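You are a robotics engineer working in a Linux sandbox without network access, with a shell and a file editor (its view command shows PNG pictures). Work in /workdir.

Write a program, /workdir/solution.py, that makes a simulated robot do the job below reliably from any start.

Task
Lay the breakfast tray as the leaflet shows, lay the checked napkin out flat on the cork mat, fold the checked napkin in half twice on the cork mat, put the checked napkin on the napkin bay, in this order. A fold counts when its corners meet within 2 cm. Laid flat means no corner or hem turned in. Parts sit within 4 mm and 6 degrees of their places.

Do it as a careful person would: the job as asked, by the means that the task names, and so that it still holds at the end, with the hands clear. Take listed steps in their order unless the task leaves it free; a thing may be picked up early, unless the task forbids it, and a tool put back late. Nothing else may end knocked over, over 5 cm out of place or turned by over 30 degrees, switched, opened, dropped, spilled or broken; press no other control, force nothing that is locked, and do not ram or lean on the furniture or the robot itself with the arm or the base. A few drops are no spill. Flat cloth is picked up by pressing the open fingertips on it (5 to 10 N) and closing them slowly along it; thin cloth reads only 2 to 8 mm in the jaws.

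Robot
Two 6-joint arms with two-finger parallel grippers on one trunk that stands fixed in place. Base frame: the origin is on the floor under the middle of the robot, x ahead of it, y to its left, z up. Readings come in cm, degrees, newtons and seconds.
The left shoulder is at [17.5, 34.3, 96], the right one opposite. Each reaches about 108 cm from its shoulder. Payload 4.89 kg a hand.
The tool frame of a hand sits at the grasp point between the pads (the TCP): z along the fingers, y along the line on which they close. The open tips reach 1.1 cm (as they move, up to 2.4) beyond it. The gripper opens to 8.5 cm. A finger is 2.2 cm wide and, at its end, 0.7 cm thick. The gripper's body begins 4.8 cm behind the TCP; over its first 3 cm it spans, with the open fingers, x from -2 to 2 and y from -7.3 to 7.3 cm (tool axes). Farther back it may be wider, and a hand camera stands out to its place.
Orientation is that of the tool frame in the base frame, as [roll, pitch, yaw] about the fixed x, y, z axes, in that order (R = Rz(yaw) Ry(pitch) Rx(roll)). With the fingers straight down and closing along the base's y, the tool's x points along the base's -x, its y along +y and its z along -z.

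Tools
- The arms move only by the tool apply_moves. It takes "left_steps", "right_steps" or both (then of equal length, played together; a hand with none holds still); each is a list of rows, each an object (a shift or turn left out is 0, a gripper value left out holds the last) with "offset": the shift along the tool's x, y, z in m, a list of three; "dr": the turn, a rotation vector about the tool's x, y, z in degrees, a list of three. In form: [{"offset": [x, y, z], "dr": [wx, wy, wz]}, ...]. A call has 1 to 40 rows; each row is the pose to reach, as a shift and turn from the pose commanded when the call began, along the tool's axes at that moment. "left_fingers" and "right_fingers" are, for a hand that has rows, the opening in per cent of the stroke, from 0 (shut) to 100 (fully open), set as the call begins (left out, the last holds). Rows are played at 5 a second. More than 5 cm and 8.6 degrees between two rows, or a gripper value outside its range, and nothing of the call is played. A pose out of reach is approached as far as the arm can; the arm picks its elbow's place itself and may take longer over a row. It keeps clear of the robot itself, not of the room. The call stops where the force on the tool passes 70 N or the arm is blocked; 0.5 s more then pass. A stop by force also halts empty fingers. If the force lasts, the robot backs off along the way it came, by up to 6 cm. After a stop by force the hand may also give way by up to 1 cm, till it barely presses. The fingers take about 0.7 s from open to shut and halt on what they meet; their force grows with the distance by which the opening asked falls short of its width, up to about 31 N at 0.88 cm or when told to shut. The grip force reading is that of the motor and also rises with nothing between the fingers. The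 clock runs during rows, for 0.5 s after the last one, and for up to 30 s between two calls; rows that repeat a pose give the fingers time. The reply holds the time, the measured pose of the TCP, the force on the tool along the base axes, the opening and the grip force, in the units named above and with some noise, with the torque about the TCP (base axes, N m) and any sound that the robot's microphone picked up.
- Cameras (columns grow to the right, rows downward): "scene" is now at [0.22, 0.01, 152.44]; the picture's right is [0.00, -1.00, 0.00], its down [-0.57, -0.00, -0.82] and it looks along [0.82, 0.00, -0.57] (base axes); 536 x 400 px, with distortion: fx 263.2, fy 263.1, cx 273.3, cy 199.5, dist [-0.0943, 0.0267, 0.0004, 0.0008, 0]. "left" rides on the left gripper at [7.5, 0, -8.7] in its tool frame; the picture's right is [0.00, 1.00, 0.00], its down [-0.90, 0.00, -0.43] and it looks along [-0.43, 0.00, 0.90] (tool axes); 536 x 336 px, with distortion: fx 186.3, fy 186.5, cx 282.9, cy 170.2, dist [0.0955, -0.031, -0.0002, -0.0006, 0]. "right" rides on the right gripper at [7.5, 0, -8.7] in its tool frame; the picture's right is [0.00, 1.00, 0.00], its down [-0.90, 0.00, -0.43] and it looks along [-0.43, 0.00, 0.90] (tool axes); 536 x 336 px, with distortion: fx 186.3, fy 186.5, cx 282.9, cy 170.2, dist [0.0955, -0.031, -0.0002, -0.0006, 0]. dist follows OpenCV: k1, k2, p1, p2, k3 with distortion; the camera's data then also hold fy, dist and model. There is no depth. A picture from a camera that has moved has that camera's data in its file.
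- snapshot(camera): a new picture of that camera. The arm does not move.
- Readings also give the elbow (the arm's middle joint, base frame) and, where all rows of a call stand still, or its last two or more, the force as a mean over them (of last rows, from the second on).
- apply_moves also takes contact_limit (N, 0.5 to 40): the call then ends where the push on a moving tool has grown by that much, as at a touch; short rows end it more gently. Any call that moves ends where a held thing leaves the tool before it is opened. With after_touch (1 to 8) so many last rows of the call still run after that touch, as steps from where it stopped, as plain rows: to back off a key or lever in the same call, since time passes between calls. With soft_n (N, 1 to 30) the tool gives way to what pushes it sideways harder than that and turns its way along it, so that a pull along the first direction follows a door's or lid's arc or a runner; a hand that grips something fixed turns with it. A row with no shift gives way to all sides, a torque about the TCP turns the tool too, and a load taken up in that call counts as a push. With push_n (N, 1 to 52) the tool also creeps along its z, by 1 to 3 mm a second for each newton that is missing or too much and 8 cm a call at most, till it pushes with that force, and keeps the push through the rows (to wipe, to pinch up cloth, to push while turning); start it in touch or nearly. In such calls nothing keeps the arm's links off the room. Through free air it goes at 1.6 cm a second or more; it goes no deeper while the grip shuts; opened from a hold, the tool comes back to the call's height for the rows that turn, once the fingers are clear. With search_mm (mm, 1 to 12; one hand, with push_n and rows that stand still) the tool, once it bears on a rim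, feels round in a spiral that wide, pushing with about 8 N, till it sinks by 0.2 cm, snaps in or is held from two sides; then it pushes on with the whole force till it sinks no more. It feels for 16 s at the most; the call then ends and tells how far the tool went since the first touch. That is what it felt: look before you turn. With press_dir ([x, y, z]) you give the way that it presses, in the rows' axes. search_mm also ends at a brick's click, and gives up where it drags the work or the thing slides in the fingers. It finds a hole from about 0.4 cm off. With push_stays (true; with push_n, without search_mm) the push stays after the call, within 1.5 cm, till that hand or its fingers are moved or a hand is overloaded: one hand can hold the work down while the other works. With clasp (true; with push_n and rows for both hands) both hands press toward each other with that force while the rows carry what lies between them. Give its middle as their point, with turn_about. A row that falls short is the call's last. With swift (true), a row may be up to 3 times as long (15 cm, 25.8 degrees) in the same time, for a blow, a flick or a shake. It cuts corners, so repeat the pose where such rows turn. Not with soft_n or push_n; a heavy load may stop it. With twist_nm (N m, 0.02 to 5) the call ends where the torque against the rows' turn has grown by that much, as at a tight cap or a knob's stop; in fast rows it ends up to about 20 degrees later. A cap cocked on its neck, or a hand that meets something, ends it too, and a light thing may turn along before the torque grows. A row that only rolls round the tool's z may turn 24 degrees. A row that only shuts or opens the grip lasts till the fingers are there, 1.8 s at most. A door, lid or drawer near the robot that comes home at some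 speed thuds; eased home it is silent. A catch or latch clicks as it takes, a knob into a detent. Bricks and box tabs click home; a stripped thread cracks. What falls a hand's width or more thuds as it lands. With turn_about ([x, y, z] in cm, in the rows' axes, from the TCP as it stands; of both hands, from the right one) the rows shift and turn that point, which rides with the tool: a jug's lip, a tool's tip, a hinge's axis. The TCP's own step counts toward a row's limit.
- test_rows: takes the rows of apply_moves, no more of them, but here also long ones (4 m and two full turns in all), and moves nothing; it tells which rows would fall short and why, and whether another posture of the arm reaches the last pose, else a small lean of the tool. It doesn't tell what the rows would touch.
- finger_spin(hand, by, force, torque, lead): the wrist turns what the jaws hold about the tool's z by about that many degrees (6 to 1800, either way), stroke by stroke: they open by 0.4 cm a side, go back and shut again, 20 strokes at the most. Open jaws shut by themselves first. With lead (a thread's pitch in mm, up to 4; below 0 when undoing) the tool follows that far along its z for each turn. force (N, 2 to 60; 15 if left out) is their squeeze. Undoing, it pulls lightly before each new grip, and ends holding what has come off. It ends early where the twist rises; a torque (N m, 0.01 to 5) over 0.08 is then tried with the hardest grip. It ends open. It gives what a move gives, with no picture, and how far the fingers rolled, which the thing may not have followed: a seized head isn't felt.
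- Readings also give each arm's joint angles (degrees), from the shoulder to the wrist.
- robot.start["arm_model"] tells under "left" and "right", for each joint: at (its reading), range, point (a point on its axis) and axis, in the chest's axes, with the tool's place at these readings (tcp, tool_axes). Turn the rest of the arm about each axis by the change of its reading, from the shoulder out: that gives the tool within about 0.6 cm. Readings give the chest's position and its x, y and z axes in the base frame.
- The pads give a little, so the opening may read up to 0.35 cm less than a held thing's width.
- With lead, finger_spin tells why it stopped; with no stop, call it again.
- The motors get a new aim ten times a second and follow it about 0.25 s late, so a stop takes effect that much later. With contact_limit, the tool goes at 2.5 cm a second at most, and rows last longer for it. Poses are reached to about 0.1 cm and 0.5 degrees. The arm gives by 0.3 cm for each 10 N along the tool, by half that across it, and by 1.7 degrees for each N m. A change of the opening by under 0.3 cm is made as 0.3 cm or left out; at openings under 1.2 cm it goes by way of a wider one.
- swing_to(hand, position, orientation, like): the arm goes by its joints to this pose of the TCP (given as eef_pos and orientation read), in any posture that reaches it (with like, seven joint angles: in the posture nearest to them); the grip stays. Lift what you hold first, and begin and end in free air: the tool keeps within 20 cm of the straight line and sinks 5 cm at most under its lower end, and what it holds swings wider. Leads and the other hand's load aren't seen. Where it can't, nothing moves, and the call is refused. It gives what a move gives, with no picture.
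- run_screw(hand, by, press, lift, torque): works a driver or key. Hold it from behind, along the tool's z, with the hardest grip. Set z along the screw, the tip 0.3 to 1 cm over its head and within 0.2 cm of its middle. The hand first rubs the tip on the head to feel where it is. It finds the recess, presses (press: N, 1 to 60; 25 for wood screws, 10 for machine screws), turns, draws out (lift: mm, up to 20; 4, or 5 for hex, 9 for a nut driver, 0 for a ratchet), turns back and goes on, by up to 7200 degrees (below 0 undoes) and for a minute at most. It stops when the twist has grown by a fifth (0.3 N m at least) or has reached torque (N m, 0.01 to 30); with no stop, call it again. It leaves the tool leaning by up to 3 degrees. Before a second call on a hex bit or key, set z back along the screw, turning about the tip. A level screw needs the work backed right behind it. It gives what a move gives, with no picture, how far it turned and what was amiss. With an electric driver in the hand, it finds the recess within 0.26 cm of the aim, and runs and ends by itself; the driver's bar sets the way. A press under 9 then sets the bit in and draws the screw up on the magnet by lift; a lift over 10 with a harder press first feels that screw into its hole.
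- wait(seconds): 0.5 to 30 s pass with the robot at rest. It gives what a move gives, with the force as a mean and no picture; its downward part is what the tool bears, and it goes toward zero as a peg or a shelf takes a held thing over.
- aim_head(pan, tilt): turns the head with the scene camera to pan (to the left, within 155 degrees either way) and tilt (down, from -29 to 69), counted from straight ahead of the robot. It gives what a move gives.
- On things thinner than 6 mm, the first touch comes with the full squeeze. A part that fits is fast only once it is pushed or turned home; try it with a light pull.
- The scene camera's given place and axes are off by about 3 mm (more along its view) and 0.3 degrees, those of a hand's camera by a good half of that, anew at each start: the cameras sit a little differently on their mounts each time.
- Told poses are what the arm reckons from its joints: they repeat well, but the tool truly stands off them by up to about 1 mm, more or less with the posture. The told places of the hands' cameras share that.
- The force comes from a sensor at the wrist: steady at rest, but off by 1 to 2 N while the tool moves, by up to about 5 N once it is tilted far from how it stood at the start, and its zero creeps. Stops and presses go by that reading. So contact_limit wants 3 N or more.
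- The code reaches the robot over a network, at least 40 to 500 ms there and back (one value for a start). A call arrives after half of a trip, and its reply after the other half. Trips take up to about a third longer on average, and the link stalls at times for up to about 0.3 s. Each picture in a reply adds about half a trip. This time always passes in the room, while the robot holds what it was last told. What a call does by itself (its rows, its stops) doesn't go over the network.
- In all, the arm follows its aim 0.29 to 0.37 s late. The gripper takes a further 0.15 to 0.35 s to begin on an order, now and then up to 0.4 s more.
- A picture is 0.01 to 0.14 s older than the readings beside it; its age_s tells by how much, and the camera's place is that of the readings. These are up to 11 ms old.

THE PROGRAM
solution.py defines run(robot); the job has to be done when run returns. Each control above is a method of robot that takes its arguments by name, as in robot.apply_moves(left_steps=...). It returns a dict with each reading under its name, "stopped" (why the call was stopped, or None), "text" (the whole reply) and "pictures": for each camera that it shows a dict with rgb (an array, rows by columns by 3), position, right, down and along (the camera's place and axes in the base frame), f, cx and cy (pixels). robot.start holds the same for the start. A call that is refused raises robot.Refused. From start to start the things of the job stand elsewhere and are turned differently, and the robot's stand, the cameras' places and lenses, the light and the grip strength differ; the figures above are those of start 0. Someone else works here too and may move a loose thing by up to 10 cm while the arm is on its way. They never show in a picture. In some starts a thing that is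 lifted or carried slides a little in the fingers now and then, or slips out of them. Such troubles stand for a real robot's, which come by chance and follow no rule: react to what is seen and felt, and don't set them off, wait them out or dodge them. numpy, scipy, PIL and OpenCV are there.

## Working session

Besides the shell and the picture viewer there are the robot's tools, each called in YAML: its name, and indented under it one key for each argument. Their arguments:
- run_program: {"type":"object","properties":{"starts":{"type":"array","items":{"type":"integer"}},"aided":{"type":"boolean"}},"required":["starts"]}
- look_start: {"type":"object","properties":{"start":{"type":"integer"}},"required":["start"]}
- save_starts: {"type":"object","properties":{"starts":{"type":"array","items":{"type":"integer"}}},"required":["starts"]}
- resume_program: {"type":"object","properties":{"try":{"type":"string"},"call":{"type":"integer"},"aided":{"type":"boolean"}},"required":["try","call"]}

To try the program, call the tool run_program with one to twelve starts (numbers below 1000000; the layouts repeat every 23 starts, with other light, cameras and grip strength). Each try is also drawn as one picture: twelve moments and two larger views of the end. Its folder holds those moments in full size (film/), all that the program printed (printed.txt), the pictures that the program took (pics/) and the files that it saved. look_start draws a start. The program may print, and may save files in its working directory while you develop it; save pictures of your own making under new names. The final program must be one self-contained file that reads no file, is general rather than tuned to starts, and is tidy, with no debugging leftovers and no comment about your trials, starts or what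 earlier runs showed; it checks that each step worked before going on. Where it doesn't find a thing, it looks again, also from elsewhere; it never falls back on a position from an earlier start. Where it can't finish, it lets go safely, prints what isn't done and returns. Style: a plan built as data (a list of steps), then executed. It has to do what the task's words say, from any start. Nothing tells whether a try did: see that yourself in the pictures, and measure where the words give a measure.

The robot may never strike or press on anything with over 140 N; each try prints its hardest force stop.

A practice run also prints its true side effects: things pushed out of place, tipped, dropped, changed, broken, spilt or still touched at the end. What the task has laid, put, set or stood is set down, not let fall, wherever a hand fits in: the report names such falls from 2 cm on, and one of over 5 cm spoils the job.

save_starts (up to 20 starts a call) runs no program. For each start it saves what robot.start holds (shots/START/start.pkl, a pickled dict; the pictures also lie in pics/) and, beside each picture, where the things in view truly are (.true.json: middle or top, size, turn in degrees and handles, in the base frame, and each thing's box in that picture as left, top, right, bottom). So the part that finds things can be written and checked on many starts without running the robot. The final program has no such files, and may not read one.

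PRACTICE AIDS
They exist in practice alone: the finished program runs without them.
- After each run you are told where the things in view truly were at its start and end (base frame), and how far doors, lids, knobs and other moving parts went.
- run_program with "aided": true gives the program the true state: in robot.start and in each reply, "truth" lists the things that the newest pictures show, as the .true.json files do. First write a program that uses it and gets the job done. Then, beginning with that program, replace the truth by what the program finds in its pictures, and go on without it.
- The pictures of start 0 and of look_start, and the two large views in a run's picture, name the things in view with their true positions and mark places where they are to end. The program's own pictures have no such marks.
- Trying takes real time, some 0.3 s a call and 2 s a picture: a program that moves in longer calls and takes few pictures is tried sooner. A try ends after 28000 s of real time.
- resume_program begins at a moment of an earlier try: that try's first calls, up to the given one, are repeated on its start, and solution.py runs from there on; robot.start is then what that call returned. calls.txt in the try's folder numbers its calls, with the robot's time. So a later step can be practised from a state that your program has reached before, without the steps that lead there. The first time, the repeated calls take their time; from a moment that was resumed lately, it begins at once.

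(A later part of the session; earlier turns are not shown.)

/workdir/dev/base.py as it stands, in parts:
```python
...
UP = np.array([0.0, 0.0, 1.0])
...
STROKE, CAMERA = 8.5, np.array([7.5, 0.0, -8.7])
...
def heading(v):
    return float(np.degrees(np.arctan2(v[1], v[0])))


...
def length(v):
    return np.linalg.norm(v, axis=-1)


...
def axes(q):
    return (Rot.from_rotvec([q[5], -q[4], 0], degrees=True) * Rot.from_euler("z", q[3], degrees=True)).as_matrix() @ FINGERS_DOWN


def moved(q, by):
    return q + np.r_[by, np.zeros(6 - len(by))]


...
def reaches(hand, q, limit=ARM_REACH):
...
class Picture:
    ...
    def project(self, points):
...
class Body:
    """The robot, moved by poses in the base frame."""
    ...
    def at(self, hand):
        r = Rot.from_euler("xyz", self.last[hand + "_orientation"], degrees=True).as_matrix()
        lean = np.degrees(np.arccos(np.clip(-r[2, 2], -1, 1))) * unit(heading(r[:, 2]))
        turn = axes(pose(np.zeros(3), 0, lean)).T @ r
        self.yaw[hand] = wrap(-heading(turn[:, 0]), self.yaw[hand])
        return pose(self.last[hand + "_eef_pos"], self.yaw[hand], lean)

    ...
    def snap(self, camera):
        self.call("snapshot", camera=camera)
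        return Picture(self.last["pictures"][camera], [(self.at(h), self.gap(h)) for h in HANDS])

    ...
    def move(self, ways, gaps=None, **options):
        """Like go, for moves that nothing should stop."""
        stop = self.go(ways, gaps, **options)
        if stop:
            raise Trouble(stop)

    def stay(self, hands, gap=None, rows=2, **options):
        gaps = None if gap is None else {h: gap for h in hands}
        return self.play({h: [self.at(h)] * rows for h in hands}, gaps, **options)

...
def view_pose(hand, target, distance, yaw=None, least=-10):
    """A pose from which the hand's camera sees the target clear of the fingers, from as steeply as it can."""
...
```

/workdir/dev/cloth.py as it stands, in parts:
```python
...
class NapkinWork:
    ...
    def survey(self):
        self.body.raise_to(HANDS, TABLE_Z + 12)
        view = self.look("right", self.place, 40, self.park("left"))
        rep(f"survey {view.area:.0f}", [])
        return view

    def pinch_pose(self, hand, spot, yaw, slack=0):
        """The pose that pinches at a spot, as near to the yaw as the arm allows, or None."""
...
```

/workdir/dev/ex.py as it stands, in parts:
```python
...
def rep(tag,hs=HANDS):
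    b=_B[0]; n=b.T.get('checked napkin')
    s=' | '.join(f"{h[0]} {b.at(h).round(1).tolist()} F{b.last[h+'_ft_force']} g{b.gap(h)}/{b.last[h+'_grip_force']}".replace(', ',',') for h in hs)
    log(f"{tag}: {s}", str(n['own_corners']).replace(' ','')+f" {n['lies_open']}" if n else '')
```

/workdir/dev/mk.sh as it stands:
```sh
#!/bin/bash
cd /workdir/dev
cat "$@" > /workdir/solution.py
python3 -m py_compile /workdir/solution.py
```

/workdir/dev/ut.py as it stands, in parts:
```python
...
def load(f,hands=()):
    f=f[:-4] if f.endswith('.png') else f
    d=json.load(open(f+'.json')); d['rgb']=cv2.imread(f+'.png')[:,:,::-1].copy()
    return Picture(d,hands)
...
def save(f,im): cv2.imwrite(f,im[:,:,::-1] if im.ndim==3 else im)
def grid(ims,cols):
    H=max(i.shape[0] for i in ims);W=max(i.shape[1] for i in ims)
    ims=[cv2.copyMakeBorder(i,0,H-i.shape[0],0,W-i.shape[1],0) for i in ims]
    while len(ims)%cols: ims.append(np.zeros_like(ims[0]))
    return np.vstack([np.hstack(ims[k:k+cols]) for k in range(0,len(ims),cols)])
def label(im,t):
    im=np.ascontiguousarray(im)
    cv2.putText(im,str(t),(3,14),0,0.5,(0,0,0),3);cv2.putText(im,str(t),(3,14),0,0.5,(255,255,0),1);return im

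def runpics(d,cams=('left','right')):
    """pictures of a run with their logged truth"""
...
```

```bash
cd /workdir; cat dev/cloth.py; cat dev/ut.py; cat dev/viewrun.py; cat dev/sheet.py
```

```text
# ---------------------------------------------------------------- handling the napkin

PINCH_GAP, PINCH_INSET, PINCH_PUSH, PINCH_Z = 3.4, 1.3, 7.0, 2.65
GOOD_CORNER = 0.76


def other(hand):
    return HANDS[1 - HANDS.index(hand)]


class NapkinWork:
    def __init__(self, body, mat):
        self.body, self.mat = body, np.asarray(mat, float)[:2]
        self.place = self.mat + [-4.5, -2.0]

    def on_mat(self, dx, dy, height):
        return np.r_[self.mat + [dx, dy], TABLE_Z + height]

    def park(self, hand):
        return pose(self.on_mat(-27, 36 * SIDE[hand], 24), 0)

    def look(self, hand, target, distance, with_other=None):
        ways = {hand: view_pose(hand, np.r_[target[:2], TABLE_Z], distance)}
        if with_other is not None:
            ways[other(hand)] = with_other
        self.body.move(ways, {hand: STROKE}, rest=1)
        return ClothView(self.body.snap(hand), self.mat)

    def survey(self):
        self.body.raise_to(HANDS, TABLE_Z + 12)
        view = self.look("right", self.place, 40, self.park("left"))
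        rep(f"survey {view.area:.0f}", [])
        return view

    def pinch_pose(self, hand, spot, yaw, slack=0):
        """The pose that pinches at a spot, as near to the yaw as the arm allows, or None."""
        options = []
        for turn in np.arange(-slack, slack + 1, 10.0):
            q = leaning(hand, np.r_[spot, TABLE_Z + 8], yaw + turn, level_tips=True, most=32)
            if q is not None:
                options.append((abs(turn) + 1.5 * length(q[4:]), turn, q))
        return self.tips_at(min(options, key=lambda o: o[:2])[2], spot) if options else None

    @staticmethod
    def tips_at(q, spot, height=0.0):
        """The pose with the lowest edge of the shut fingertips over a spot."""
        r, tilt = axes(q), length(q[4:])
        edge = -1.1 * np.sign(r[2, 0]) * min(1.0, tilt / 12) * r[:, 0]
        return np.r_[np.r_[spot, TABLE_Z + height + PINCH_Z - 2.4] - 2.4 * r[:, 2] - edge, q[3:]]

    def tips(self, hand):
        q = self.body.at(hand)
        return q[:2] - self.tips_at(q, np.zeros(2))[:2]

    def holds(self, hand):
        return 0.04 < self.body.gap(hand) < 1.5

    def pinch(self, poses, gap=PINCH_GAP):
        body = self.body
        body.move({h: [moved(q, 5 * UP), moved(q, 0.4 * UP)] for h, q in poses.items()}, {h: gap for h in poses}, step=3, rest=1)
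        body.stay(poses, rows=4, push_n=PINCH_PUSH)
        rep("pushed", list(poses))
        body.stay(poses, 0, rows=5, push_n=PINCH_PUSH)
        body.go({h: moved(body.at(h), 1.5 * UP) for h in poses})
        rep("pinched", list(poses))
        return all(self.holds(h) for h in poses)

    def let_go(self, hands):
        body = self.body
        body.stay(hands, 3.0, rows=4)
        rep("opened", list(hands))
        body.go({h: within_reach(h, moved(body.at(h), 9 * UP)) for h in hands}, step=3)

    def aim_at(self, grips, clearance=7.0):
        """Hovers over the corners and looks again; grips maps a hand to (corner, yaw, slack)."""
        poses = {h: self.pinch_pose(h, c.tip + PINCH_INSET * c.inward, yaw, slack) for h, (c, yaw, slack) in grips.items()}
        if any(q is None for q in poses.values()):
            return None
        self.body.move({h: within_reach(h, moved(q, clearance * UP)) for h, q in poses.items()}, {h: STROKE for h in poses}, rest=1)
        for h, (c, yaw, slack) in grips.items():
            view = ClothView(self.body.snap(h), self.mat, c.tip, 12.0, 0.07)
            near = [d for d in view.corners() if length(d.tip - c.tip) < 2.0]
            log("aim", h, c.tip, c.score, [(d.tip.round(2).tolist(), round(d.score, 2)) for d in near])
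            if near:
                c.tip, c.inward = near[0].tip, near[0].inward if near[0].score > 0.6 else c.inward
            poses[h] = self.tips_at(poses[h], c.tip + PINCH_INSET * c.inward)
        return poses

    def take(self, grips, clearance=7.0):
        poses = self.aim_at(grips, clearance)
        return poses is not None and self.pinch(poses)

    def corner_grip(self, hand, corner, partner=None):
        """The jaws close along the corner's diagonal, turned so that the hem to the partner stays untwisted."""
        yaw = heading(corner.inward) + 90
        if partner is None:
            return corner, wrap(yaw, radial(hand, corner.tip), 180), 90
        yaw = wrap(wrap(yaw, heading(partner - corner.tip), 180), radial(hand, corner.tip))
        return corner, yaw, 40

    def pull_over_edge(self):
        """The right hand hangs the napkin in front of the table and draws it over the table's edge."""
        body = self.body
        way = [(-14, 4, 30), (-29, 15, 32), (-29, 15, 21), (-14, 3, 14), (10, -15, 5)]
        body.move({"right": within_reach("right", moved(body.at("right"), 12 * UP))})
        body.move({"right": [leaning("right", self.on_mat(*p), 45) for p in way], "left": self.park("left")}, step=4)
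        rep("pulled", ["right"])

    def lay_down(self, span=None):
        """Both hands hang the napkin out in front of the table and draw it over the edge onto the mat."""
        body = self.body
        ends = {h: self.tips(h) for h in HANDS}
        width = length(ends["left"] - ends["right"])
        middle, turn = (ends["left"] + ends["right"]) / 2, heading(ends["left"] - ends["right"])
        yaws = {h: body.at(h)[3] for h in HANDS}

        def pair(centre, height, width, across=90.0, share=1.0):
            return {h: self.held(h, centre + SIDE[h] * width / 2 * unit(across), height,
                                 yaws[h] + share * (-50 * SIDE[h] - yaws[h])) for h in HANDS}

        def along(pairs):
            return {h: [p[h] for p in pairs] for h in HANDS}

        front = np.array([self.mat[0] - 29, self.place[1]])
        width = min(width, span or width)
        body.move(along([pair(middle, 12, width, turn, 0)] + [
            pair(middle + s * (front - middle), 12 + 20 * min(1, 1.5 * s), width - 1, turn + s * (90 - turn), s)
            for s in (0.33, 0.67, 1.0)]))
        rep("hung")
        body.go(pair(front, 32, 40), contact_limit=3.0, step=1.0)
        rep("taut")
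        width = length(self.tips("left") - self.tips("right")) - 0.8
        log("width", width)
        far = self.place + [NAPKIN / 2 - 1.5, min(0, 13.5 - width / 2)]
        body.move(along([pair(front, 32, width), pair(front, 20, width), pair(front + [14, 0], 12, width),
                         pair(far - [6, 0], 3, width), pair(far, 0.5, width)]), step=3.5, rest=1)
        rep("laid")
        return width

    def held(self, hand, spot, height, yaw):
        q = leaning(hand, np.r_[spot, TABLE_Z + height + PINCH_Z], yaw, level_tips=height < 5)
        if q is None:
            q = within_reach(hand, pose(np.r_[spot, TABLE_Z + height + PINCH_Z], yaw))
        return self.tips_at(q, spot, height)

    def neighbours(self, corners):
        """The best two corners that share a hem and that the two hands can take, left one first."""
        pairs = []
        for a in corners:
            for b in corners:
                apart = a.tip - b.tip
                if (a.kind + b.kind) % 2 and 19 < length(apart) < NAPKIN + 2 and apart[1] > 0.5 * length(apart):
                    grips = {"left": self.corner_grip("left", a, b.tip), "right": self.corner_grip("right", b, a.tip)}
                    if all(self.pinch_pose(h, c.tip, yaw, slack) is not None for h, (c, yaw, slack) in grips.items()):
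                        pairs.append((a.score + b.score - 0.004 * (a.tip[0] + b.tip[0]), len(pairs), grips))
        return max(pairs)[2] if pairs else None

    def square(self, view):
        """The four corners if the napkin lies flat, else None."""
        corners = [c for c in view.corners() if c.score > 0.7][:4]
        log("corners", [("WPR"[c.kind], c.tip.round(1).tolist(), round(c.score, 2)) for c in view.corners()[:5]])
        if len(corners) < 4 or view.area < 0.94 * NAPKIN ** 2:
            return None
        corners.sort(key=lambda c: heading(c.tip - view.middle))
        sides = [length(corners[k].tip - corners[k - 1].tip) for k in range(4)]
        log("sides", np.array(sides))
        return corners if min(sides) > NAPKIN - 1.3 else None

    def spread(self):
        body = self.body
        for attempt in range(6):
            view = self.survey()
            square = self.square(view)
            if square:
                return square
            try:
                grips = self.neighbours([c for c in view.corners() if c.score > GOOD_CORNER])
                if grips:
                    if self.take(grips):
                        self.lay_down(NAPKIN - 5)
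                else:
                    self.open_heap(view)
            except Trouble as e:
                log("trouble", str(e))
            busy = [h for h in HANDS if body.gap(h) < 1.5]
            if busy:
                self.let_go(busy)
        return None

    def open_heap(self, view):
        body = self.body
        view = self.look("right", view.middle, 25)
        grips = [self.corner_grip("right", c) for c in view.corners()]
        grips = [g for g in grips if self.pinch_pose("right", g[0].tip, g[1], g[2]) is not None]
        if not self.take({"right": grips[0]}, 9.0):
            return
        self.pull_over_edge()
        keeper = "right"
        for round_ in range(2):
            helper, held = other(keeper), self.tips(keeper)
            view = self.look(helper, self.mat + [-10, 2 * SIDE[helper]], 33)
            corners = view.corners()
            log("area", view.area, [("WPR"[c.kind], c.tip.round(1).tolist(), round(c.score, 2), round(length(c.tip - held))) for c in corners[:5]])
            line = view.outline(view.cloth)
            reach = length(line - held)
            good = [c for c in corners if c.score > GOOD_CORNER and 20 < length(c.tip - held) < 31]
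            if round_ and view.area > 0.8 * NAPKIN ** 2:
                return
            if good:
                grip = self.corner_grip(helper, good[0], held if round_ else None)
                if reach.max() < 34 and not round_:
                    keeper = helper
            elif round_:
                return
            elif reach.max() > 35:
                axis = (view.middle - held) / length(view.middle - held)
                aside = (line - held) @ [axis[1], -axis[0]] - 10 * ((reach < 26) | (line[:, 0] < self.mat[0] - 20))
                tip = line[np.argmax(aside)]
                inward = view.xy[view.cloth & (length(view.xy - tip) < 4)].mean(0) - tip
                grip = self.corner_grip(helper, Corner(tip, np.array([inward, inward]), 1, 0, 0))
            else:
                far = [c for c in corners if length(c.tip - held) > reach.max() - 4]
                grip, keeper = self.corner_grip(helper, far[0]), helper
            log("second", helper, grip[0].tip, "keeper", keeper)
            if not self.take({helper: grip}):
                return
            self.lay_down()
            if round_:
                return
            self.let_go([other(keeper)])
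import sys,json,pickle,glob,os
sys.path.insert(0,'/workdir/dev')
for _m in os.environ.get('MODS','base vis').split(): exec(compile(open(f'/workdir/dev/{_m}.py').read(),_m,'exec'))
def load(f,hands=()):
    f=f[:-4] if f.endswith('.png') else f
    d=json.load(open(f+'.json')); d['rgb']=cv2.imread(f+'.png')[:,:,::-1].copy()
    return Picture(d,hands)
def truth(s):
    T={}
    for c in ['scene','left','right']:
        for t in json.load(open(f'/workdir/shots/{s%23}/pics/000_{c}.true.json'))['things']: T[t['name']]=t
    return T
def ortho(p,x0,x1,y0,y1,z,res):
    xs=np.arange(x1,x0,-res);ys=np.arange(y1,y0,-res)
    X,Y=np.meshgrid(xs,ys,indexing='ij')
    px=p.project(np.stack([X,Y,np.full_like(X,z)],-1)).astype(np.float32)
    return cv2.remap(p.rgb,px[...,0],px[...,1],cv2.INTER_CUBIC)
def save(f,im): cv2.imwrite(f,im[:,:,::-1] if im.ndim==3 else im)
def grid(ims,cols):
    H=max(i.shape[0] for i in ims);W=max(i.shape[1] for i in ims)
    ims=[cv2.copyMakeBorder(i,0,H-i.shape[0],0,W-i.shape[1],0) for i in ims]
    while len(ims)%cols: ims.append(np.zeros_like(ims[0]))
    return np.vstack([np.hstack(ims[k:k+cols]) for k in range(0,len(ims),cols)])
def label(im,t):
    im=np.ascontiguousarray(im)
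    cv2.putText(im,str(t),(3,14),0,0.5,(0,0,0),3);cv2.putText(im,str(t),(3,14),0,0.5,(255,255,0),1);return im

def runpics(d,cams=('left','right')):
    """pictures of a run with their logged truth"""
    fs=[f for f in sorted(glob.glob(d+'/pics/*.png')) if '/000_' not in f]
    T=json.load(open(d+'/truths.json'))
    for f,t in zip(fs,T):
        if t['cam'] not in cams: continue
        p=load(f,[(np.array(t['q'][h]) if 'q' in t else oldq(t['pose'][h]),t['gap'][h]) for h in HANDS])
        p.f=f;p.t=t;p.T={x['name']:x for x in t['truth'] or []}
        p.start=int(d.rstrip('/').split('start')[-1].split('_')[0]); p.M=np.array(truth(p.start)['napkin bay']['top'])+[8.4,-34.5,-.6]
        yield p
def draw(v,cs=(),tr=None,crop=None,name=''):
    im=np.clip(v.rgb.astype(float)*1.35,0,255).astype(np.uint8); im[~v.seen]=im[~v.seen]//2+np.array([0,0,60],np.uint8)
    im=np.ascontiguousarray(im[::-1,::-1]); n=im.shape[0]
    P=lambda xy: tuple(int(round(n-1-k)) for k in ((np.array(xy[:2])-v.origin)/v.res)[::-1])
    if getattr(v,'area',0): cv2.polylines(im,[np.array([P(x) for x in v.outline(v.cloth)])],True,(0,255,255),1)
    for k,c in enumerate(tr or []): cv2.circle(im,P(c),7,(0,90,255),2 if c[2]<74.5 else 1)
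    for c in cs:
        if c.score<0.35: continue
        col=(0,255,0) if c.score>0.65 else (255,255,0)
        for e in c.edges: cv2.line(im,P(c.tip),P(c.tip+2*e),col,1)
        q=np.array(P(c.tip-2.2*c.inward))-[14,-4]
        cv2.putText(im,f"{'WPR'[c.kind]}{c.score*100:.0f}",tuple(int(x) for x in q),0,0.5,(0,0,0),3)
        cv2.putText(im,f"{'WPR'[c.kind]}{c.score*100:.0f}",tuple(int(x) for x in q),0,0.5,col,1)
    if crop and getattr(v,'area',0):
        cx,cy=P(v.middle); h=int(crop/v.res); im=cv2.copyMakeBorder(im,h,h,h,h,0)[cy:cy+2*h,cx:cx+2*h]
    return label(im,name)

def oldq(v):
    b=Body.__new__(Body); b.yaw={'left':0}; b.last={'left_orientation':v[3:],'left_eef_pos':v[:3]}
    return b.at('left')
"""viewrun.py out cols scale dirs... : top views of the non-close-up pictures"""
from ut import *
out,cols,sc=sys.argv[1],int(sys.argv[2]),float(sys.argv[3]); ims=[]
for d in sys.argv[4:]:
    d,*rng=d.split(':'); lo,hi=(int(x) for x in rng) if rng else (0,9999)
    for p in runpics('/workdir/runs/'+d):
        if p.pos[2]<98 or not lo<=p.t['n']<=hi: continue
        v=ClothView(p,p.M,p.M[:2]+[-4,-1],24)
        ims.append(draw(v,v.corners(),p.T.get('checked napkin',{}).get('own_corners'),None,f"s{p.start} c{p.t['n']} {p.t['cam'][0]} {v.area:.0f}"))
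save(out,cv2.resize(grid(ims,cols),None,fx=sc,fy=sc,interpolation=cv2.INTER_AREA)); print(len(ims))
#!/usr/bin/env python3
"""sheet.py out cols scale [flip] files..."""
import sys,cv2,numpy as np,os
out,cols,sc=sys.argv[1],int(sys.argv[2]),float(sys.argv[3]); fs=sys.argv[4:]
flip=fs[0]=='flip'
if flip: fs=fs[1:]
ims=[]
for f in fs:
    im=cv2.imread(f)
    if flip and 'scene' not in f: im=im[::-1,::-1].copy()
    im=cv2.resize(im,None,fx=sc,fy=sc,interpolation=cv2.INTER_CUBIC if sc>1 else cv2.INTER_AREA)
    p=f.split('/'); lab=(p[-3].split('_')[-1].replace('start','s')+' ' if len(p)>2 and p[-2] in('pics','film') else (p[-2].split('_')[-1].replace('start','s')+' ' if len(p)>1 else ''))+p[-1][:-4]
    cv2.putText(im,lab,(3,13),0,0.45,(0,0,0),3);cv2.putText(im,lab,(3,13),0,0.45,(0,255,255),1)
    ims.append(im)
H=max(i.shape[0] for i in ims);W=max(i.shape[1] for i in ims)
ims=[cv2.copyMakeBorder(i,0,H-i.shape[0],0,W-i.shape[1],0) for i in ims]
while len(ims)%cols: ims.append(np.zeros_like(ims[0]))
cv2.imwrite(out,np.vstack([np.hstack(ims[k:k+cols]) for k in range(0,len(ims),cols)]))
```

View /workdir/start0/pics/000_scene.png

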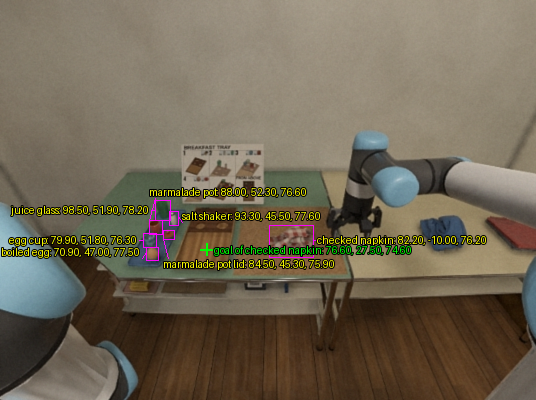

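```bash
cd /workdir; python3 - <<'E'
import json
T={}
for c in ['scene','left','right']:
    d=json.load(open(f'shots/0/pics/000_{c}.true.json'))
    print(c,[k for k in d if k!='things'])
    for t in d['things']: T[t['name']]=t
for t in T.values(): print(t)
E
ls runs; ls runs/009_start0; cat runs/009_start0/printed.txt | head -40
```

```text
scene ['time_s']
left ['time_s']
right ['time_s']
{'name': 'juice glass', 'centre': [98.5, 51.9, 78.2], 'size': [5.6, 5.5, 7.5], 'yaw': -1.0, 'tilt': 0, 'foot_top_z': [74.4, 81.9], 'box': [541, 273, 578, 315]}
{'name': 'salt shaker', 'centre': [93.3, 45.5, 77.6], 'size': [3.0, 3.0, 6.5], 'yaw': -1.0, 'tilt': 0, 'foot_top_z': [74.4, 80.9], 'box': [535, 263, 572, 294]}
{'name': 'marmalade pot', 'centre': [88.0, 52.3, 76.6], 'size': [4.8, 4.8, 4.4], 'yaw': -1.0, 'tilt': 0, 'foot_top_z': [74.4, 78.8], 'box': [566, 245, 580, 267]}
{'name': 'egg cup', 'centre': [79.9, 51.8, 76.3], 'size': [4.7, 4.7, 3.8], 'yaw': 94.0, 'tilt': 0, 'foot_top_z': [74.4, 78.2]}
{'name': 'marmalade pot lid', 'centre': [84.5, 45.3, 75.9], 'size': [4.9, 4.9, 2.9], 'yaw': 177.0, 'tilt': 3, 'foot_top_z': [74.4, 77.5], 'box': [553, 236, 576, 254]}
{'name': 'boiled egg', 'centre': [70.9, 47.0, 77.5], 'size': [4.3, 4.3, 5.6], 'yaw': -1.0, 'tilt': 0, 'foot_top_z': [74.7, 80.3]}
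{'name': 'checked napkin', 'centre': [82.2, -10.0, 76.2], 'corners': [[82.6, 1.3, 74.9], [72.6, -2.9, 74.1], [78.9, -16.9, 74.8], [88.4, -14.8, 74.4]], 'top_z': 80.0, 'own_corners': [[75.4, -9.8, 74.1], [85.2, -18.0, 74.3], [80.0, -14.5, 78.3], [72.6, -2.9, 74.1]], 'lies_open': 0.19, 'box': [300, 200, 373, 262]}
{'name': 'cork mat', 'top': [85.0, -7.0, 74.0], 'size': [43.0, 43.0], 'yaw': -90.0}
{'name': 'napkin bay', 'top': [76.6, 27.5, 74.6], 'size': [19.6, 19.6], 'yaw': -90.0}
002_start1
004_start0
005_start0
006_start0
007_start0
007_start1
007_start2
007_start3
007_start4
007_start5
008_start10
008_start11
008_start12
008_start13
008_start6
008_start7
008_start8
008_start9
009_start0
009_start13
009_start15
009_start2
009_start4
009_start7
calls.txt
film
film.png
log.txt
pics
printed.txt
solution.py
truths.json
False
```

View /workdir/runs/009_start7/film.png

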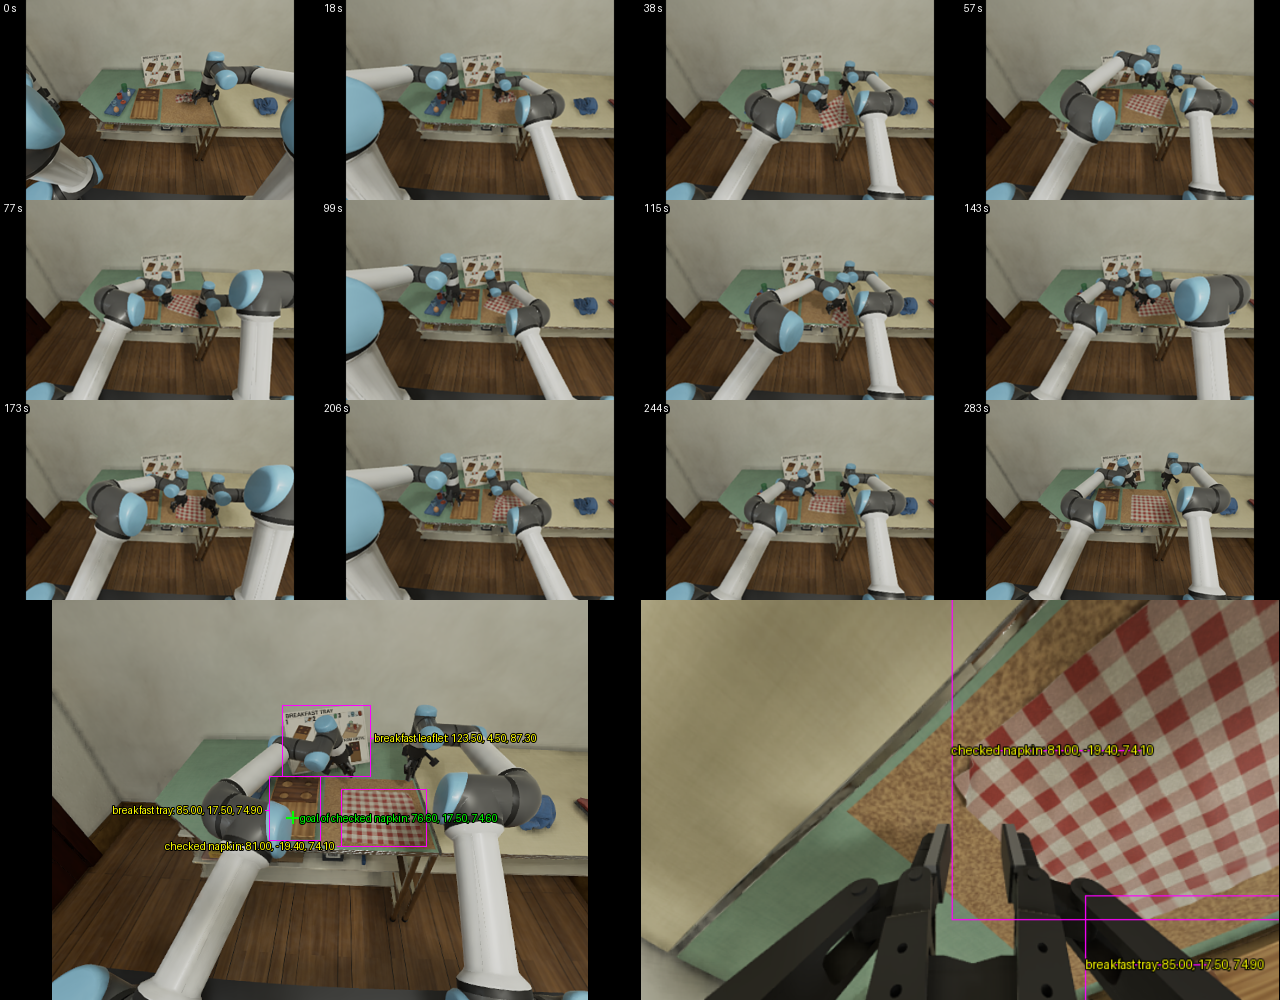

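```bash
cd /workdir; cut -c1-330 runs/009_start13/log.txt | head -40; cat runs/009_start13/calls.txt | head -45 | cut -c1-150
```

```text
[2.4 c2] survey 169:  [[77.6,3.1,74.4],[86.3,-5.2,74.3],[80.0,0.6,78.4],[76.8,12.9,74.1]] 0.16
[2.4 c2] corners [('P', [82.5, 15.7], np.float64(0.68)), ('P', [86.1, -5.3], np.float64(0.62)), ('P', [76.5, 12.8], np.float64(0.6)), ('P', [76.6, 0.3], np.float64(0.58)), ('R', [78.8, 14.5], np.float64(0.56))]
[9.0 c6] aim right [82.29, 15.67] 0.71 [([83.05, 14.96], np.float64(0.73))]
[13.6 c8] pushed: r [82.8,13.6,76.8,-22.7,18.6,-7.7] F[-0.5,0.8,3.2] g3.46/0.2 [[77.6,3.1,74.4],[86.3,-5.2,74.3],[80.3,1.1,78.8],[76.8,13.0,74.1]] 0.17
[17.7 c10] pinched: r [82.8,13.6,78.0,-22.6,18.6,-7.6] F[0.1,1.0,0.3] g0.16/31.2 [[77.6,3.0,74.4],[86.4,-5.1,74.3],[81.0,2.9,79.1],[77.5,14.3,74.1]] 0.18
[26.8 c12] pulled: r [95.1,-16.9,78.9,45.1,3.9,1.2] F[-0.4,1.1,1.2] g0.19/30.9 [[67.3,-9.3,74.1],[65.1,-2.6,74.2],[78.7,-18.0,74.1],[86.1,-19.6,74.1]] 0.46
[30.2 c14] area 423.0 [('P', [65.1, -2.7], np.float64(0.93), 33), ('W', [67.3, -9.4], np.float64(0.79), 29), ('P', [76.9, 4.2], np.float64(0.64), 28), ('P', [95.4, -20.8], np.float64(0.42), 4), ('W', [81.5, -22.9], np.float64(0.42), 15)]
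[30.2 c14] second left [67.35, -9.36] keeper left
[33.8 c16] aim left [67.35, -9.36] 0.79 [([67.33, -9.21], np.float64(0.8))]
[38.8 c18] pushed: l [68.7,-9.1,76.4,-77.6,-0.1,0.1] F[-0.4,0.0,1.2] g3.36/0.0 [[67.2,-9.3,74.2],[65.1,-2.6,74.2],[78.7,-18.0,74.1],[86.2,-19.6,74.1]] 0.46
[42.8 c20] pinched: l [68.7,-9.1,77.7,-77.6,-0.1,0.1] F[0.1,0.2,0.0] g0.16/30.4 [[68.6,-9.2,75.3],[64.7,-3.1,74.2],[78.7,-19.1,74.2],[86.0,-20.2,74.1]] 0.45
[46.9 c21] hung: l [55.9,9.5,108.5,-50.2,0.3,0.1] F[0.2,-0.3,0.8] g0.16/30.6 | r [56.0,-17.2,108.6,50.0,-0.2,0.1] F[0.3,0.8,0.5] g0.19/31.3 [[55.9,9.3,106.0],[54.2,3.7,79.1],[46.9,-19.7,90.9],[50.6,-17.2,97.3]] 0.16
[48.9 c22]    stop: stopped in row 3 (left hand): the force on the tool changed by as much as was asked; the commanded pose now li
[48.9 c22] taut: l [55.9,11.1,108.6,-50.2,0.3,0.1] F[-0.7,-1.6,0.1] g0.16/30.5 | r [56.0,-19.0,108.7,50.1,-0.1,-0.2] F[0.3,1.5,0.3] g0.19/31.0 [[55.9,10.9,106.2],[55.1,3.3,79.8],[49.8,-24.4,89.9],[53.5,-15.5,97.6]] 0.12
[48.9 c22] width 29.24
[53.7 c23] laid: l [94.2,9.2,77.2,-49.7,5.0,-6.2] F[-0.8,-1.1,0.8] g0.16/30.8 | r [94.1,-19.7,77.2,50.0,0.1,0.3] F[0.0,1.1,1.3] g0.19/30.7 [[94.5,8.7,74.8],[68.0,1.2,74.2],[78.3,-28.1,74.1],[85.5,-17.2,74.1]] 0.74
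[56.0 c24] opened: r [94.1,-19.7,77.2,50.0,0.1,0.3] F[0.1,0.7,0.3] g3.01/0.1 [[94.4,8.7,74.8],[68.0,1.7,74.2],[78.4,-27.8,74.1],[84.9,-16.0,74.1]] 0.75
[60.0 c27] area 710.75 [('P', [67.9, 2.0], np.float64(0.9), 27), ('R', [77.0, -23.9], np.float64(0.87), 37), ('R', [95.8, -21.9], np.float64(0.72), 31), ('R', [89.9, -23.9], np.float64(0.61), 34), ('W', [84.1, -24.0], np.float64(0.55), 35)]
[60.0 c27] second right [67.86, 1.97] keeper left
[63.3 c29] aim right [67.86, 1.97] 0.9 [([67.92, 1.96], np.float64(0.93))]
[68.2 c31] pushed: r [69.2,1.3,76.4,62.7,0.5,-0.4] F[-0.4,-0.1,8.1] g3.46/0.4 [[94.4,8.7,74.9],[68.1,1.8,74.2],[78.5,-27.7,74.1],[85.0,-15.9,74.1]] 0.75
[72.0 c33] pinched: r [69.1,1.3,77.7,62.6,0.0,-0.4] F[0.8,0.6,0.2] g0.19/30.8 [[94.4,8.7,74.8],[68.9,1.2,75.4],[77.5,-27.2,74.1],[83.9,-15.2,74.1]] 0.74
[76.2 c34] hung: l [56.0,8.8,108.6,-49.9,-0.0,-0.3] F[0.1,-0.2,0.7] g0.16/31.0 | r [56.0,-16.6,108.6,50.2,0.2,0.4] F[0.0,1.3,0.9] g0.19/31.0 [[56.0,8.6,106.2],[55.8,-16.7,106.3],[54.6,-20.2,77.7],[58.0,8.8,75.9]] 0.11
[77.8 c35]    stop: stopped in row 2 (left hand): the force on the tool changed by as much as was asked; the commanded pose now li
[77.8 c35] taut: l [56.0,9.2,108.6,-49.8,-0.1,-0.3] F[0.3,-1.1,0.6] g0.16/30.2 | r [55.9,-17.2,108.6,50.2,0.2,0.4] F[-0.7,2.1,0.1] g0.19/30.7 [[56.0,9.0,106.2],[55.8,-17.3,106.3],[54.4,-20.5,77.7],[58.2,9.1,76.0]] 0.08
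[77.8 c35] width 25.61
[82.6 c36] laid: l [94.4,8.3,77.4,-50.4,6.5,-7.6] F[-0.5,-0.5,2.1] g0.16/30.6 | r [94.0,-17.0,77.1,49.9,1.1,1.3] F[0.1,0.9,1.1] g0.19/30.5 [[94.8,7.7,75.1],[93.9,-17.0,74.8],[64.2,-18.3,74.3],[65.9,13.0,74.1]] 0.92
[85.0 c37] opened: l [94.4,8.3,77.4,-50.4,6.5,-7.5] F[-0.3,-0.4,1.6] g3.04/0.0 | r [94.0,-17.0,77.1,49.9,1.2,1.4] F[0.4,0.4,0.7] g3.01/0.0 [[93.3,7.2,75.0],[93.9,-17.0,75.2],[64.2,-18.3,74.3],[65.9,13.0,74.1]] 0.92
[90.2 c40] survey 924:  [[95.1,6.8,75.2],[93.9,-17.0,75.2],[64.2,-18.3,74.3],[65.9,13.0,74.1]] 0.93
[90.2 c40] corners [('P', [65.8, 13.1], np.float64(0.83)), ('W', [96.3, 9.0], np.float64(0.73)), ('R', [94.9, -19.0], np.float64(0.61)), ('R', [67.3, -18.4], np.float64(0.39))]
[96.7 c44] aim right [65.6, 13.14] 0.87 [([65.66, 13.02], np.float64(0.93))]
[101.2 c46] pushed: r [66.6,12.1,76.4,42.6,0.2,0.2] F[0.3,-0.4,9.7] g3.46/1.8 [[95.1,6.8,75.2],[93.9,-17.0,75.2],[64.2,-18.3,74.3],[65.9,13.0,74.1]] 0.93
[105.1 c48] pinched: r [66.5,12.0,77.7,42.6,-0.4,0.1] F[-0.4,0.4,-0.5] g0.19/30.2 [[94.5,7.8,75.1],[92.9,-16.3,75.2],[63.3,-17.2,74.3],[66.6,12.4,74.9]] 0.93
[113.1 c50] pulled: r [95.0,-17.0,79.0,45.0,4.0,1.3] F[0.0,1.2,0.6] g0.19/31.3 [[72.5,-2.6,74.1],[82.5,-12.4,74.7],[69.4,-5.9,75.5],[95.2,-16.5,76.3]] 0.38
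[116.3 c52] area 384.8 [('P', [65.9, -13.2], np.float64(0.66), 29), ('P', [84.9, 2.9], np.float64(0.6), 22), ('P', [98.5, -16.3], np.float64(0.36), 4), ('P', [95.1, -19.6], np.float64(0.25), 2)]
[116.3 c52] second left [65.88, -13.17] keeper left
[119.3 c54] aim left [65.88, -13.17] 0.66 [([66.37, -13.29], np.float64(0.59))]
[124.3 c56] pushed: l [67.3,-12.4,76.5,-49.4,-0.2,-0.2] F[0.9,0.4,1.3] g3.39/0.6 [[72.5,-2.6,74.1],[82.6,-12.4,74.7],[69.3,-6.1,75.4],[95.2,-16.6,76.3]] 0.38
[128.5 c58] pinched: l [67.3,-12.5,77.8,-49.4,-0.1,-0.2] F[0.8,-0.4,-0.1] g0.19/30.5 [[71.9,-3.6,74.2],[81.9,-13.1,74.6],[67.0,-10.7,78.6],[95.2,-16.6,76.4]] 0.38
[132.6 c59] hung: l [56.2,9.5,108.6,-50.0,-0.3,0.1] F[0.2,-2.4,0.4] g0.19/30.5 | r [55.9,-17.3,108.5,49.7,-0.1,0.1] F[0.3,2.8,0.6] g0.19/30.7 [[62.4,-7.4,79.6],[51.2,14.7,87.6],[58.0,10.0,107.0],[56.0,-16.9,105.7]] 0.15
1 2.4 s apply_moves
2 2.8 s snapshot
3 5.6 s apply_moves
4 6.0 s snapshot
5 9.0 s apply_moves
6 9.4 s snapshot
7 11.7 s apply_moves
8 13.6 s apply_moves
9 16.4 s apply_moves
10 17.7 s apply_moves
11 19.3 s apply_moves
12 26.8 s apply_moves
13 30.2 s apply_moves
14 30.6 s snapshot
15 33.8 s apply_moves
16 34.2 s snapshot
17 37.0 s apply_moves
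18 38.8 s apply_moves
19 41.6 s apply_moves
20 42.8 s apply_moves
21 46.9 s apply_moves
22 48.9 s apply_moves
23 53.7 s apply_moves
24 56.0 s apply_moves
25 57.6 s apply_moves
26 60.0 s apply_moves
27 60.4 s snapshot
28 63.3 s apply_moves
29 63.7 s snapshot
30 66.4 s apply_moves
31 68.2 s apply_moves
32 70.9 s apply_moves
33 72.0 s apply_moves
34 76.2 s apply_moves
35 77.8 s apply_moves
36 82.6 s apply_moves
37 85.0 s apply_moves
38 86.7 s apply_moves
39 90.2 s apply_moves
40 90.7 s snapshot
41 93.2 s apply_moves
42 93.6 s snapshot
43 96.7 s apply_moves
44 97.1 s snapshot
45 99.4 s apply_moves
```

```bash
cd /workdir; tail -3 runs/009_start7/calls.txt; tail -3 runs/009_start7/log.txt | cut -c1-330
cat > dev/e6.py <<'E'

def run(robot):
    b = Body(robot)
    b.snap('scene')
    M=np.array([85,-17.])
    w=NapkinWork(b,M)
    def corners():
        return np.array(b.T['checked napkin']['own_corners'])
    try:
        w.survey()
        C=corners(); mid=C.mean(0)[:2]
        k=np.argmax(C[:,1]-C[:,0]); tip=C[k,:2]; inw=(mid-tip)/length(mid-tip)
        watch=view_pose('right',np.r_[tip,75.0],20,yaw=45,least=44)
        def shots(tag):
            b.snap('left'); b.snap('right'); rep(tag,['left'])
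        for gap,inset,height,opening in [(3.4,1.3,2.5,8.5),(3.4,1.3,0.5,3.0)]:
            tip=corners()[k,:2]
            q=w.pinch_pose('left',tip+inset*inw,heading(inw)+90-180)
            b.move({'left':moved(q,8*UP),'right':moved(watch,8*UP)},{'right':8.5,'left':gap})
            b.move({'right':watch})
            b.move({'left':moved(q,0.4*UP)},rest=1)
            b.stay(['left'],rows=4,push_n=7)
            shots('pushed')
            b.stay(['left'],0,rows=5,push_n=7)
            shots('shut')
            b.move({'left':moved(b.at('left'),height*UP)})
            shots('up')
            b.stay(['left'],opening,rows=5)
            shots('open')
            b.move({'left':moved(b.at('left'),5*UP)})
            shots('clear')
    except Exception: print(traceback.format_exc()[-600:])
E
cd dev; ./mk.sh base.py vis.py ex.py cloth.py e6.py; python3 - <<'E'
import os; os.environ['MODS']='base vis cloth'
from ut import *
w=view_pose('right',np.r_[66,-4.4,75.0],20,yaw=45,least=44); print(w, w[:3]+axes(w)@CAMERA, reaches('right',w))
E
```

```text
133 279.9 s apply_moves
134 281.9 s apply_moves
135 283.3 s apply_moves
[275.1 c132] width 26.9
[279.9 c133] laid: l [93.9,-5.2,77.4,-50.1,16.8,-19.7] F[0.4,-0.2,-0.7] g0.16/35.5 | r [94.0,-32.5,77.1,49.9,-0.0,0.0] F[-0.1,0.4,0.2] g0.2/35.6 [[94.7,-6.2,75.3],[94.3,-32.1,76.2],[65.3,-35.0,74.3],[66.3,-4.0,75.3]] 0.97
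[281.9 c134] opened: l [93.9,-5.3,77.4,-50.1,16.8,-19.7] F[0.3,-0.4,-0.2] g2.95/0.1 | r [94.0,-32.5,77.1,50.4,-0.0,0.0] F[-0.1,0.3,0.1] g3.01/0.0 [[95.0,-5.7,76.1],[95.0,-33.5,75.9],[65.3,-35.0,74.3],[66.3,-4.0,75.3]] 0.99
[62.72004214 -7.67995786 85.84813725 45.         31.11269837 31.11269837] [ 54.63174726 -15.76825274  86.89645574] True
```

```bash
cd /workdir/dev; sed -i 's/75.0\],20,yaw=45,least=44/75.0],27,yaw=45,least=48/; s/k=np.argmax(C\[:,1\]-C\[:,0\])/k=np.argmax(C[:,1]-C[:,0])/' e6.py; ./mk.sh base.py vis.py ex.py cloth.py e6.py
```

```text
(no output)
```

resume_program:
  try: "009_start7"
  call: 135
  aided: true

```text
start 7: the program ran to its end; ended at 322 s after 39 calls; force stops 0; side effects: none; picture: runs/010_start7/film.png
truly, at the start (base frame, cm): juice glass middle [100.3, 40.7, 78.2], turned -10.0 degrees; salt shaker middle [94.3, 35.2, 77.6], turned -10.0 degrees; marmalade pot middle [90.0, 42.7, 76.6], turned -10.0 degrees; egg cup middle [80.0, 44.8, 76.3], turned -10.0 degrees; marmalade pot lid middle [83.6, 37.9, 75.8], turned -10.0 degrees; boiled egg middle [72.3, 40.0, 77.5], turned -10.0 degrees; checked napkin middle [92.3, -18.9, 76.2], its own corners [[86.8, -18.8, 74.1], [96.8, -26.9, 74.4], [91.0, -24.7, 77.2], [86.3, -8.1, 74.1]], 18% lying open; cork mat top [85.0, -17.0, 74.0], turned -90.0 degrees; napkin bay top [76.6, 17.5, 74.6], turned -90.0 degrees
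truly, at the end (base frame, cm): juice glass middle [100.3, 40.7, 78.2], turned -10.0 degrees; salt shaker middle [94.3, 35.2, 77.6], turned -10.0 degrees; marmalade pot middle [90.0, 42.7, 76.6], turned -10.0 degrees; egg cup middle [80.0, 44.8, 76.3], turned -10.0 degrees; marmalade pot lid middle [83.6, 37.9, 75.8], turned -10.0 degrees; boiled egg middle [72.3, 40.0, 77.5], turned -10.0 degrees; checked napkin middle [79.0, -17.2, 74.1], its own corners [[94.1, -2.8, 75.5], [93.3, -32.1, 74.4], [63.3, -32.8, 74.3], [65.1, -3.3, 75.1]], 97% lying open; cork mat top [85.0, -17.0, 74.0], turned -90.0 degrees; napkin bay top [76.6, 17.5, 74.6], turned -90.0 degrees; breakfast tray middle [85.0, 17.5, 74.9], turned -90.0 degrees
```

```bash
cd /workdir; cut -c1-260 runs/010_start7/log.txt; ls runs/010_start7/pics/*.png | wc -l; cat > dev/zoom.py <<'E'
"""zoom.py out cols size rundir x y z [lo hi]: crops of hand pictures round a point (x y z or corner index k)"""
from ut import *
out,cols,half=sys.argv[1],int(sys.argv[2]),float(sys.argv[3]); d=sys.argv[4]; k=sys.argv[5]
lo,hi=(int(x) for x in sys.argv[6:8]) if len(sys.argv)>6 else (0,9999)
ims={}
for p in runpics('/workdir/runs/'+d):
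    if not lo<=p.t['n']<=hi: continue
    c=np.array(p.T['checked napkin']['own_corners'][int(k)]) if ',' not in k else np.array(eval(k),float)
    u=p.project(c[None])[0]; r=half*186/((c-p.pos)@p.R[2]); s=130/r
    A=np.array([[s,0,130-s*u[0]],[0,s,130-s*u[1]]])
    im=cv2.warpAffine(p.rgb,A,(260,260),flags=cv2.INTER_CUBIC); im=np.clip(im*1.5,0,255).astype(np.uint8)
    im=np.ascontiguousarray(im[::-1,::-1]); cv2.circle(im,(130,130),3,(0,90,255),1)
    ims.setdefault(p.t['cam'],[]).append(label(im,f"c{p.t['n']} {p.t['cam'][0]}"))
save(out,np.vstack([grid(v,cols) for v in ims.values()]))
E
cd dev; python3 zoom.py ../tmp/z.png 5 4 010_start7 3 5 99
```

```text
[286.6 c3] survey 979:  [[96.1,-5.0,75.5],[95.6,-34.1,74.4],[65.3,-35.0,74.3],[66.3,-4.0,75.3]] 0.99
[295.9 c9] pushed: l [67.3,-5.0,76.3,-137.1,0.1,-0.3] F[-0.4,0.4,7.4] g3.4/0.4 [[96.1,-5.0,75.5],[95.6,-34.1,74.4],[65.3,-35.0,74.3],[66.3,-4.0,75.3]] 0.99
[298.8 c12] shut: l [67.3,-5.0,76.5,-136.6,0.3,-0.0] F[0.9,-0.4,7.5] g0.2/36.1 [[95.3,-4.0,75.5],[94.4,-33.2,74.4],[64.4,-33.9,74.3],[67.2,-5.1,75.5]] 0.97
[300.2 c15] up: l [67.2,-5.0,78.6,-136.6,0.1,0.3] F[-0.1,0.3,-0.7] g0.2/36.0 [[95.1,-3.8,75.5],[94.4,-33.2,74.4],[64.3,-33.8,74.3],[67.1,-5.1,77.6]] 0.96
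[303.3 c18] open: l [67.2,-5.0,78.6,-136.9,0.1,0.2] F[0.3,0.5,-0.4] g8.51/0.1 [[95.1,-3.8,75.5],[94.4,-33.2,74.4],[64.3,-33.8,74.3],[65.8,-3.7,75.7]] 0.97
[305.1 c21] clear: l [67.2,-4.9,83.6,-137.0,0.2,0.3] F[-0.3,0.3,-0.6] g8.51/0.1 [[95.1,-3.8,75.5],[94.4,-33.2,74.4],[64.3,-33.8,74.3],[65.8,-3.7,75.7]] 0.97
[311.8 c27] pushed: l [66.8,-4.7,76.3,-137.0,0.0,-0.6] F[-0.5,0.7,7.2] g3.4/0.1 [[95.1,-3.8,75.5],[94.4,-33.2,74.4],[64.3,-33.8,74.3],[65.6,-3.7,75.3]] 0.97
[315.6 c30] shut: l [66.8,-4.7,76.4,-136.6,-0.1,-0.5] F[0.6,1.3,7.9] g0.2/36.0 [[94.2,-2.9,75.5],[93.4,-32.2,74.4],[63.3,-32.8,74.3],[66.7,-4.8,75.5]] 0.96
[317.1 c33] up: l [66.7,-4.6,76.6,-136.6,-0.4,-0.3] F[0.1,0.6,0.2] g0.2/35.9 [[94.2,-2.8,75.5],[93.3,-32.1,74.4],[63.3,-32.8,74.3],[66.6,-4.8,75.6]] 0.97
[319.8 c36] open: l [66.7,-4.6,76.6,-136.6,-0.4,-0.3] F[0.1,0.5,0.2] g3.01/0.1 [[94.1,-2.8,75.5],[93.3,-32.1,74.4],[63.3,-32.8,74.3],[65.5,-4.2,75.0]] 0.96
[321.5 c39] clear: l [66.7,-4.6,81.6,-136.6,-0.4,-0.3] F[0.2,0.2,-0.7] g3.01/0.1 [[94.1,-2.8,75.5],[93.3,-32.1,74.4],[63.3,-32.8,74.3],[65.1,-3.3,75.1]] 0.97
22
```

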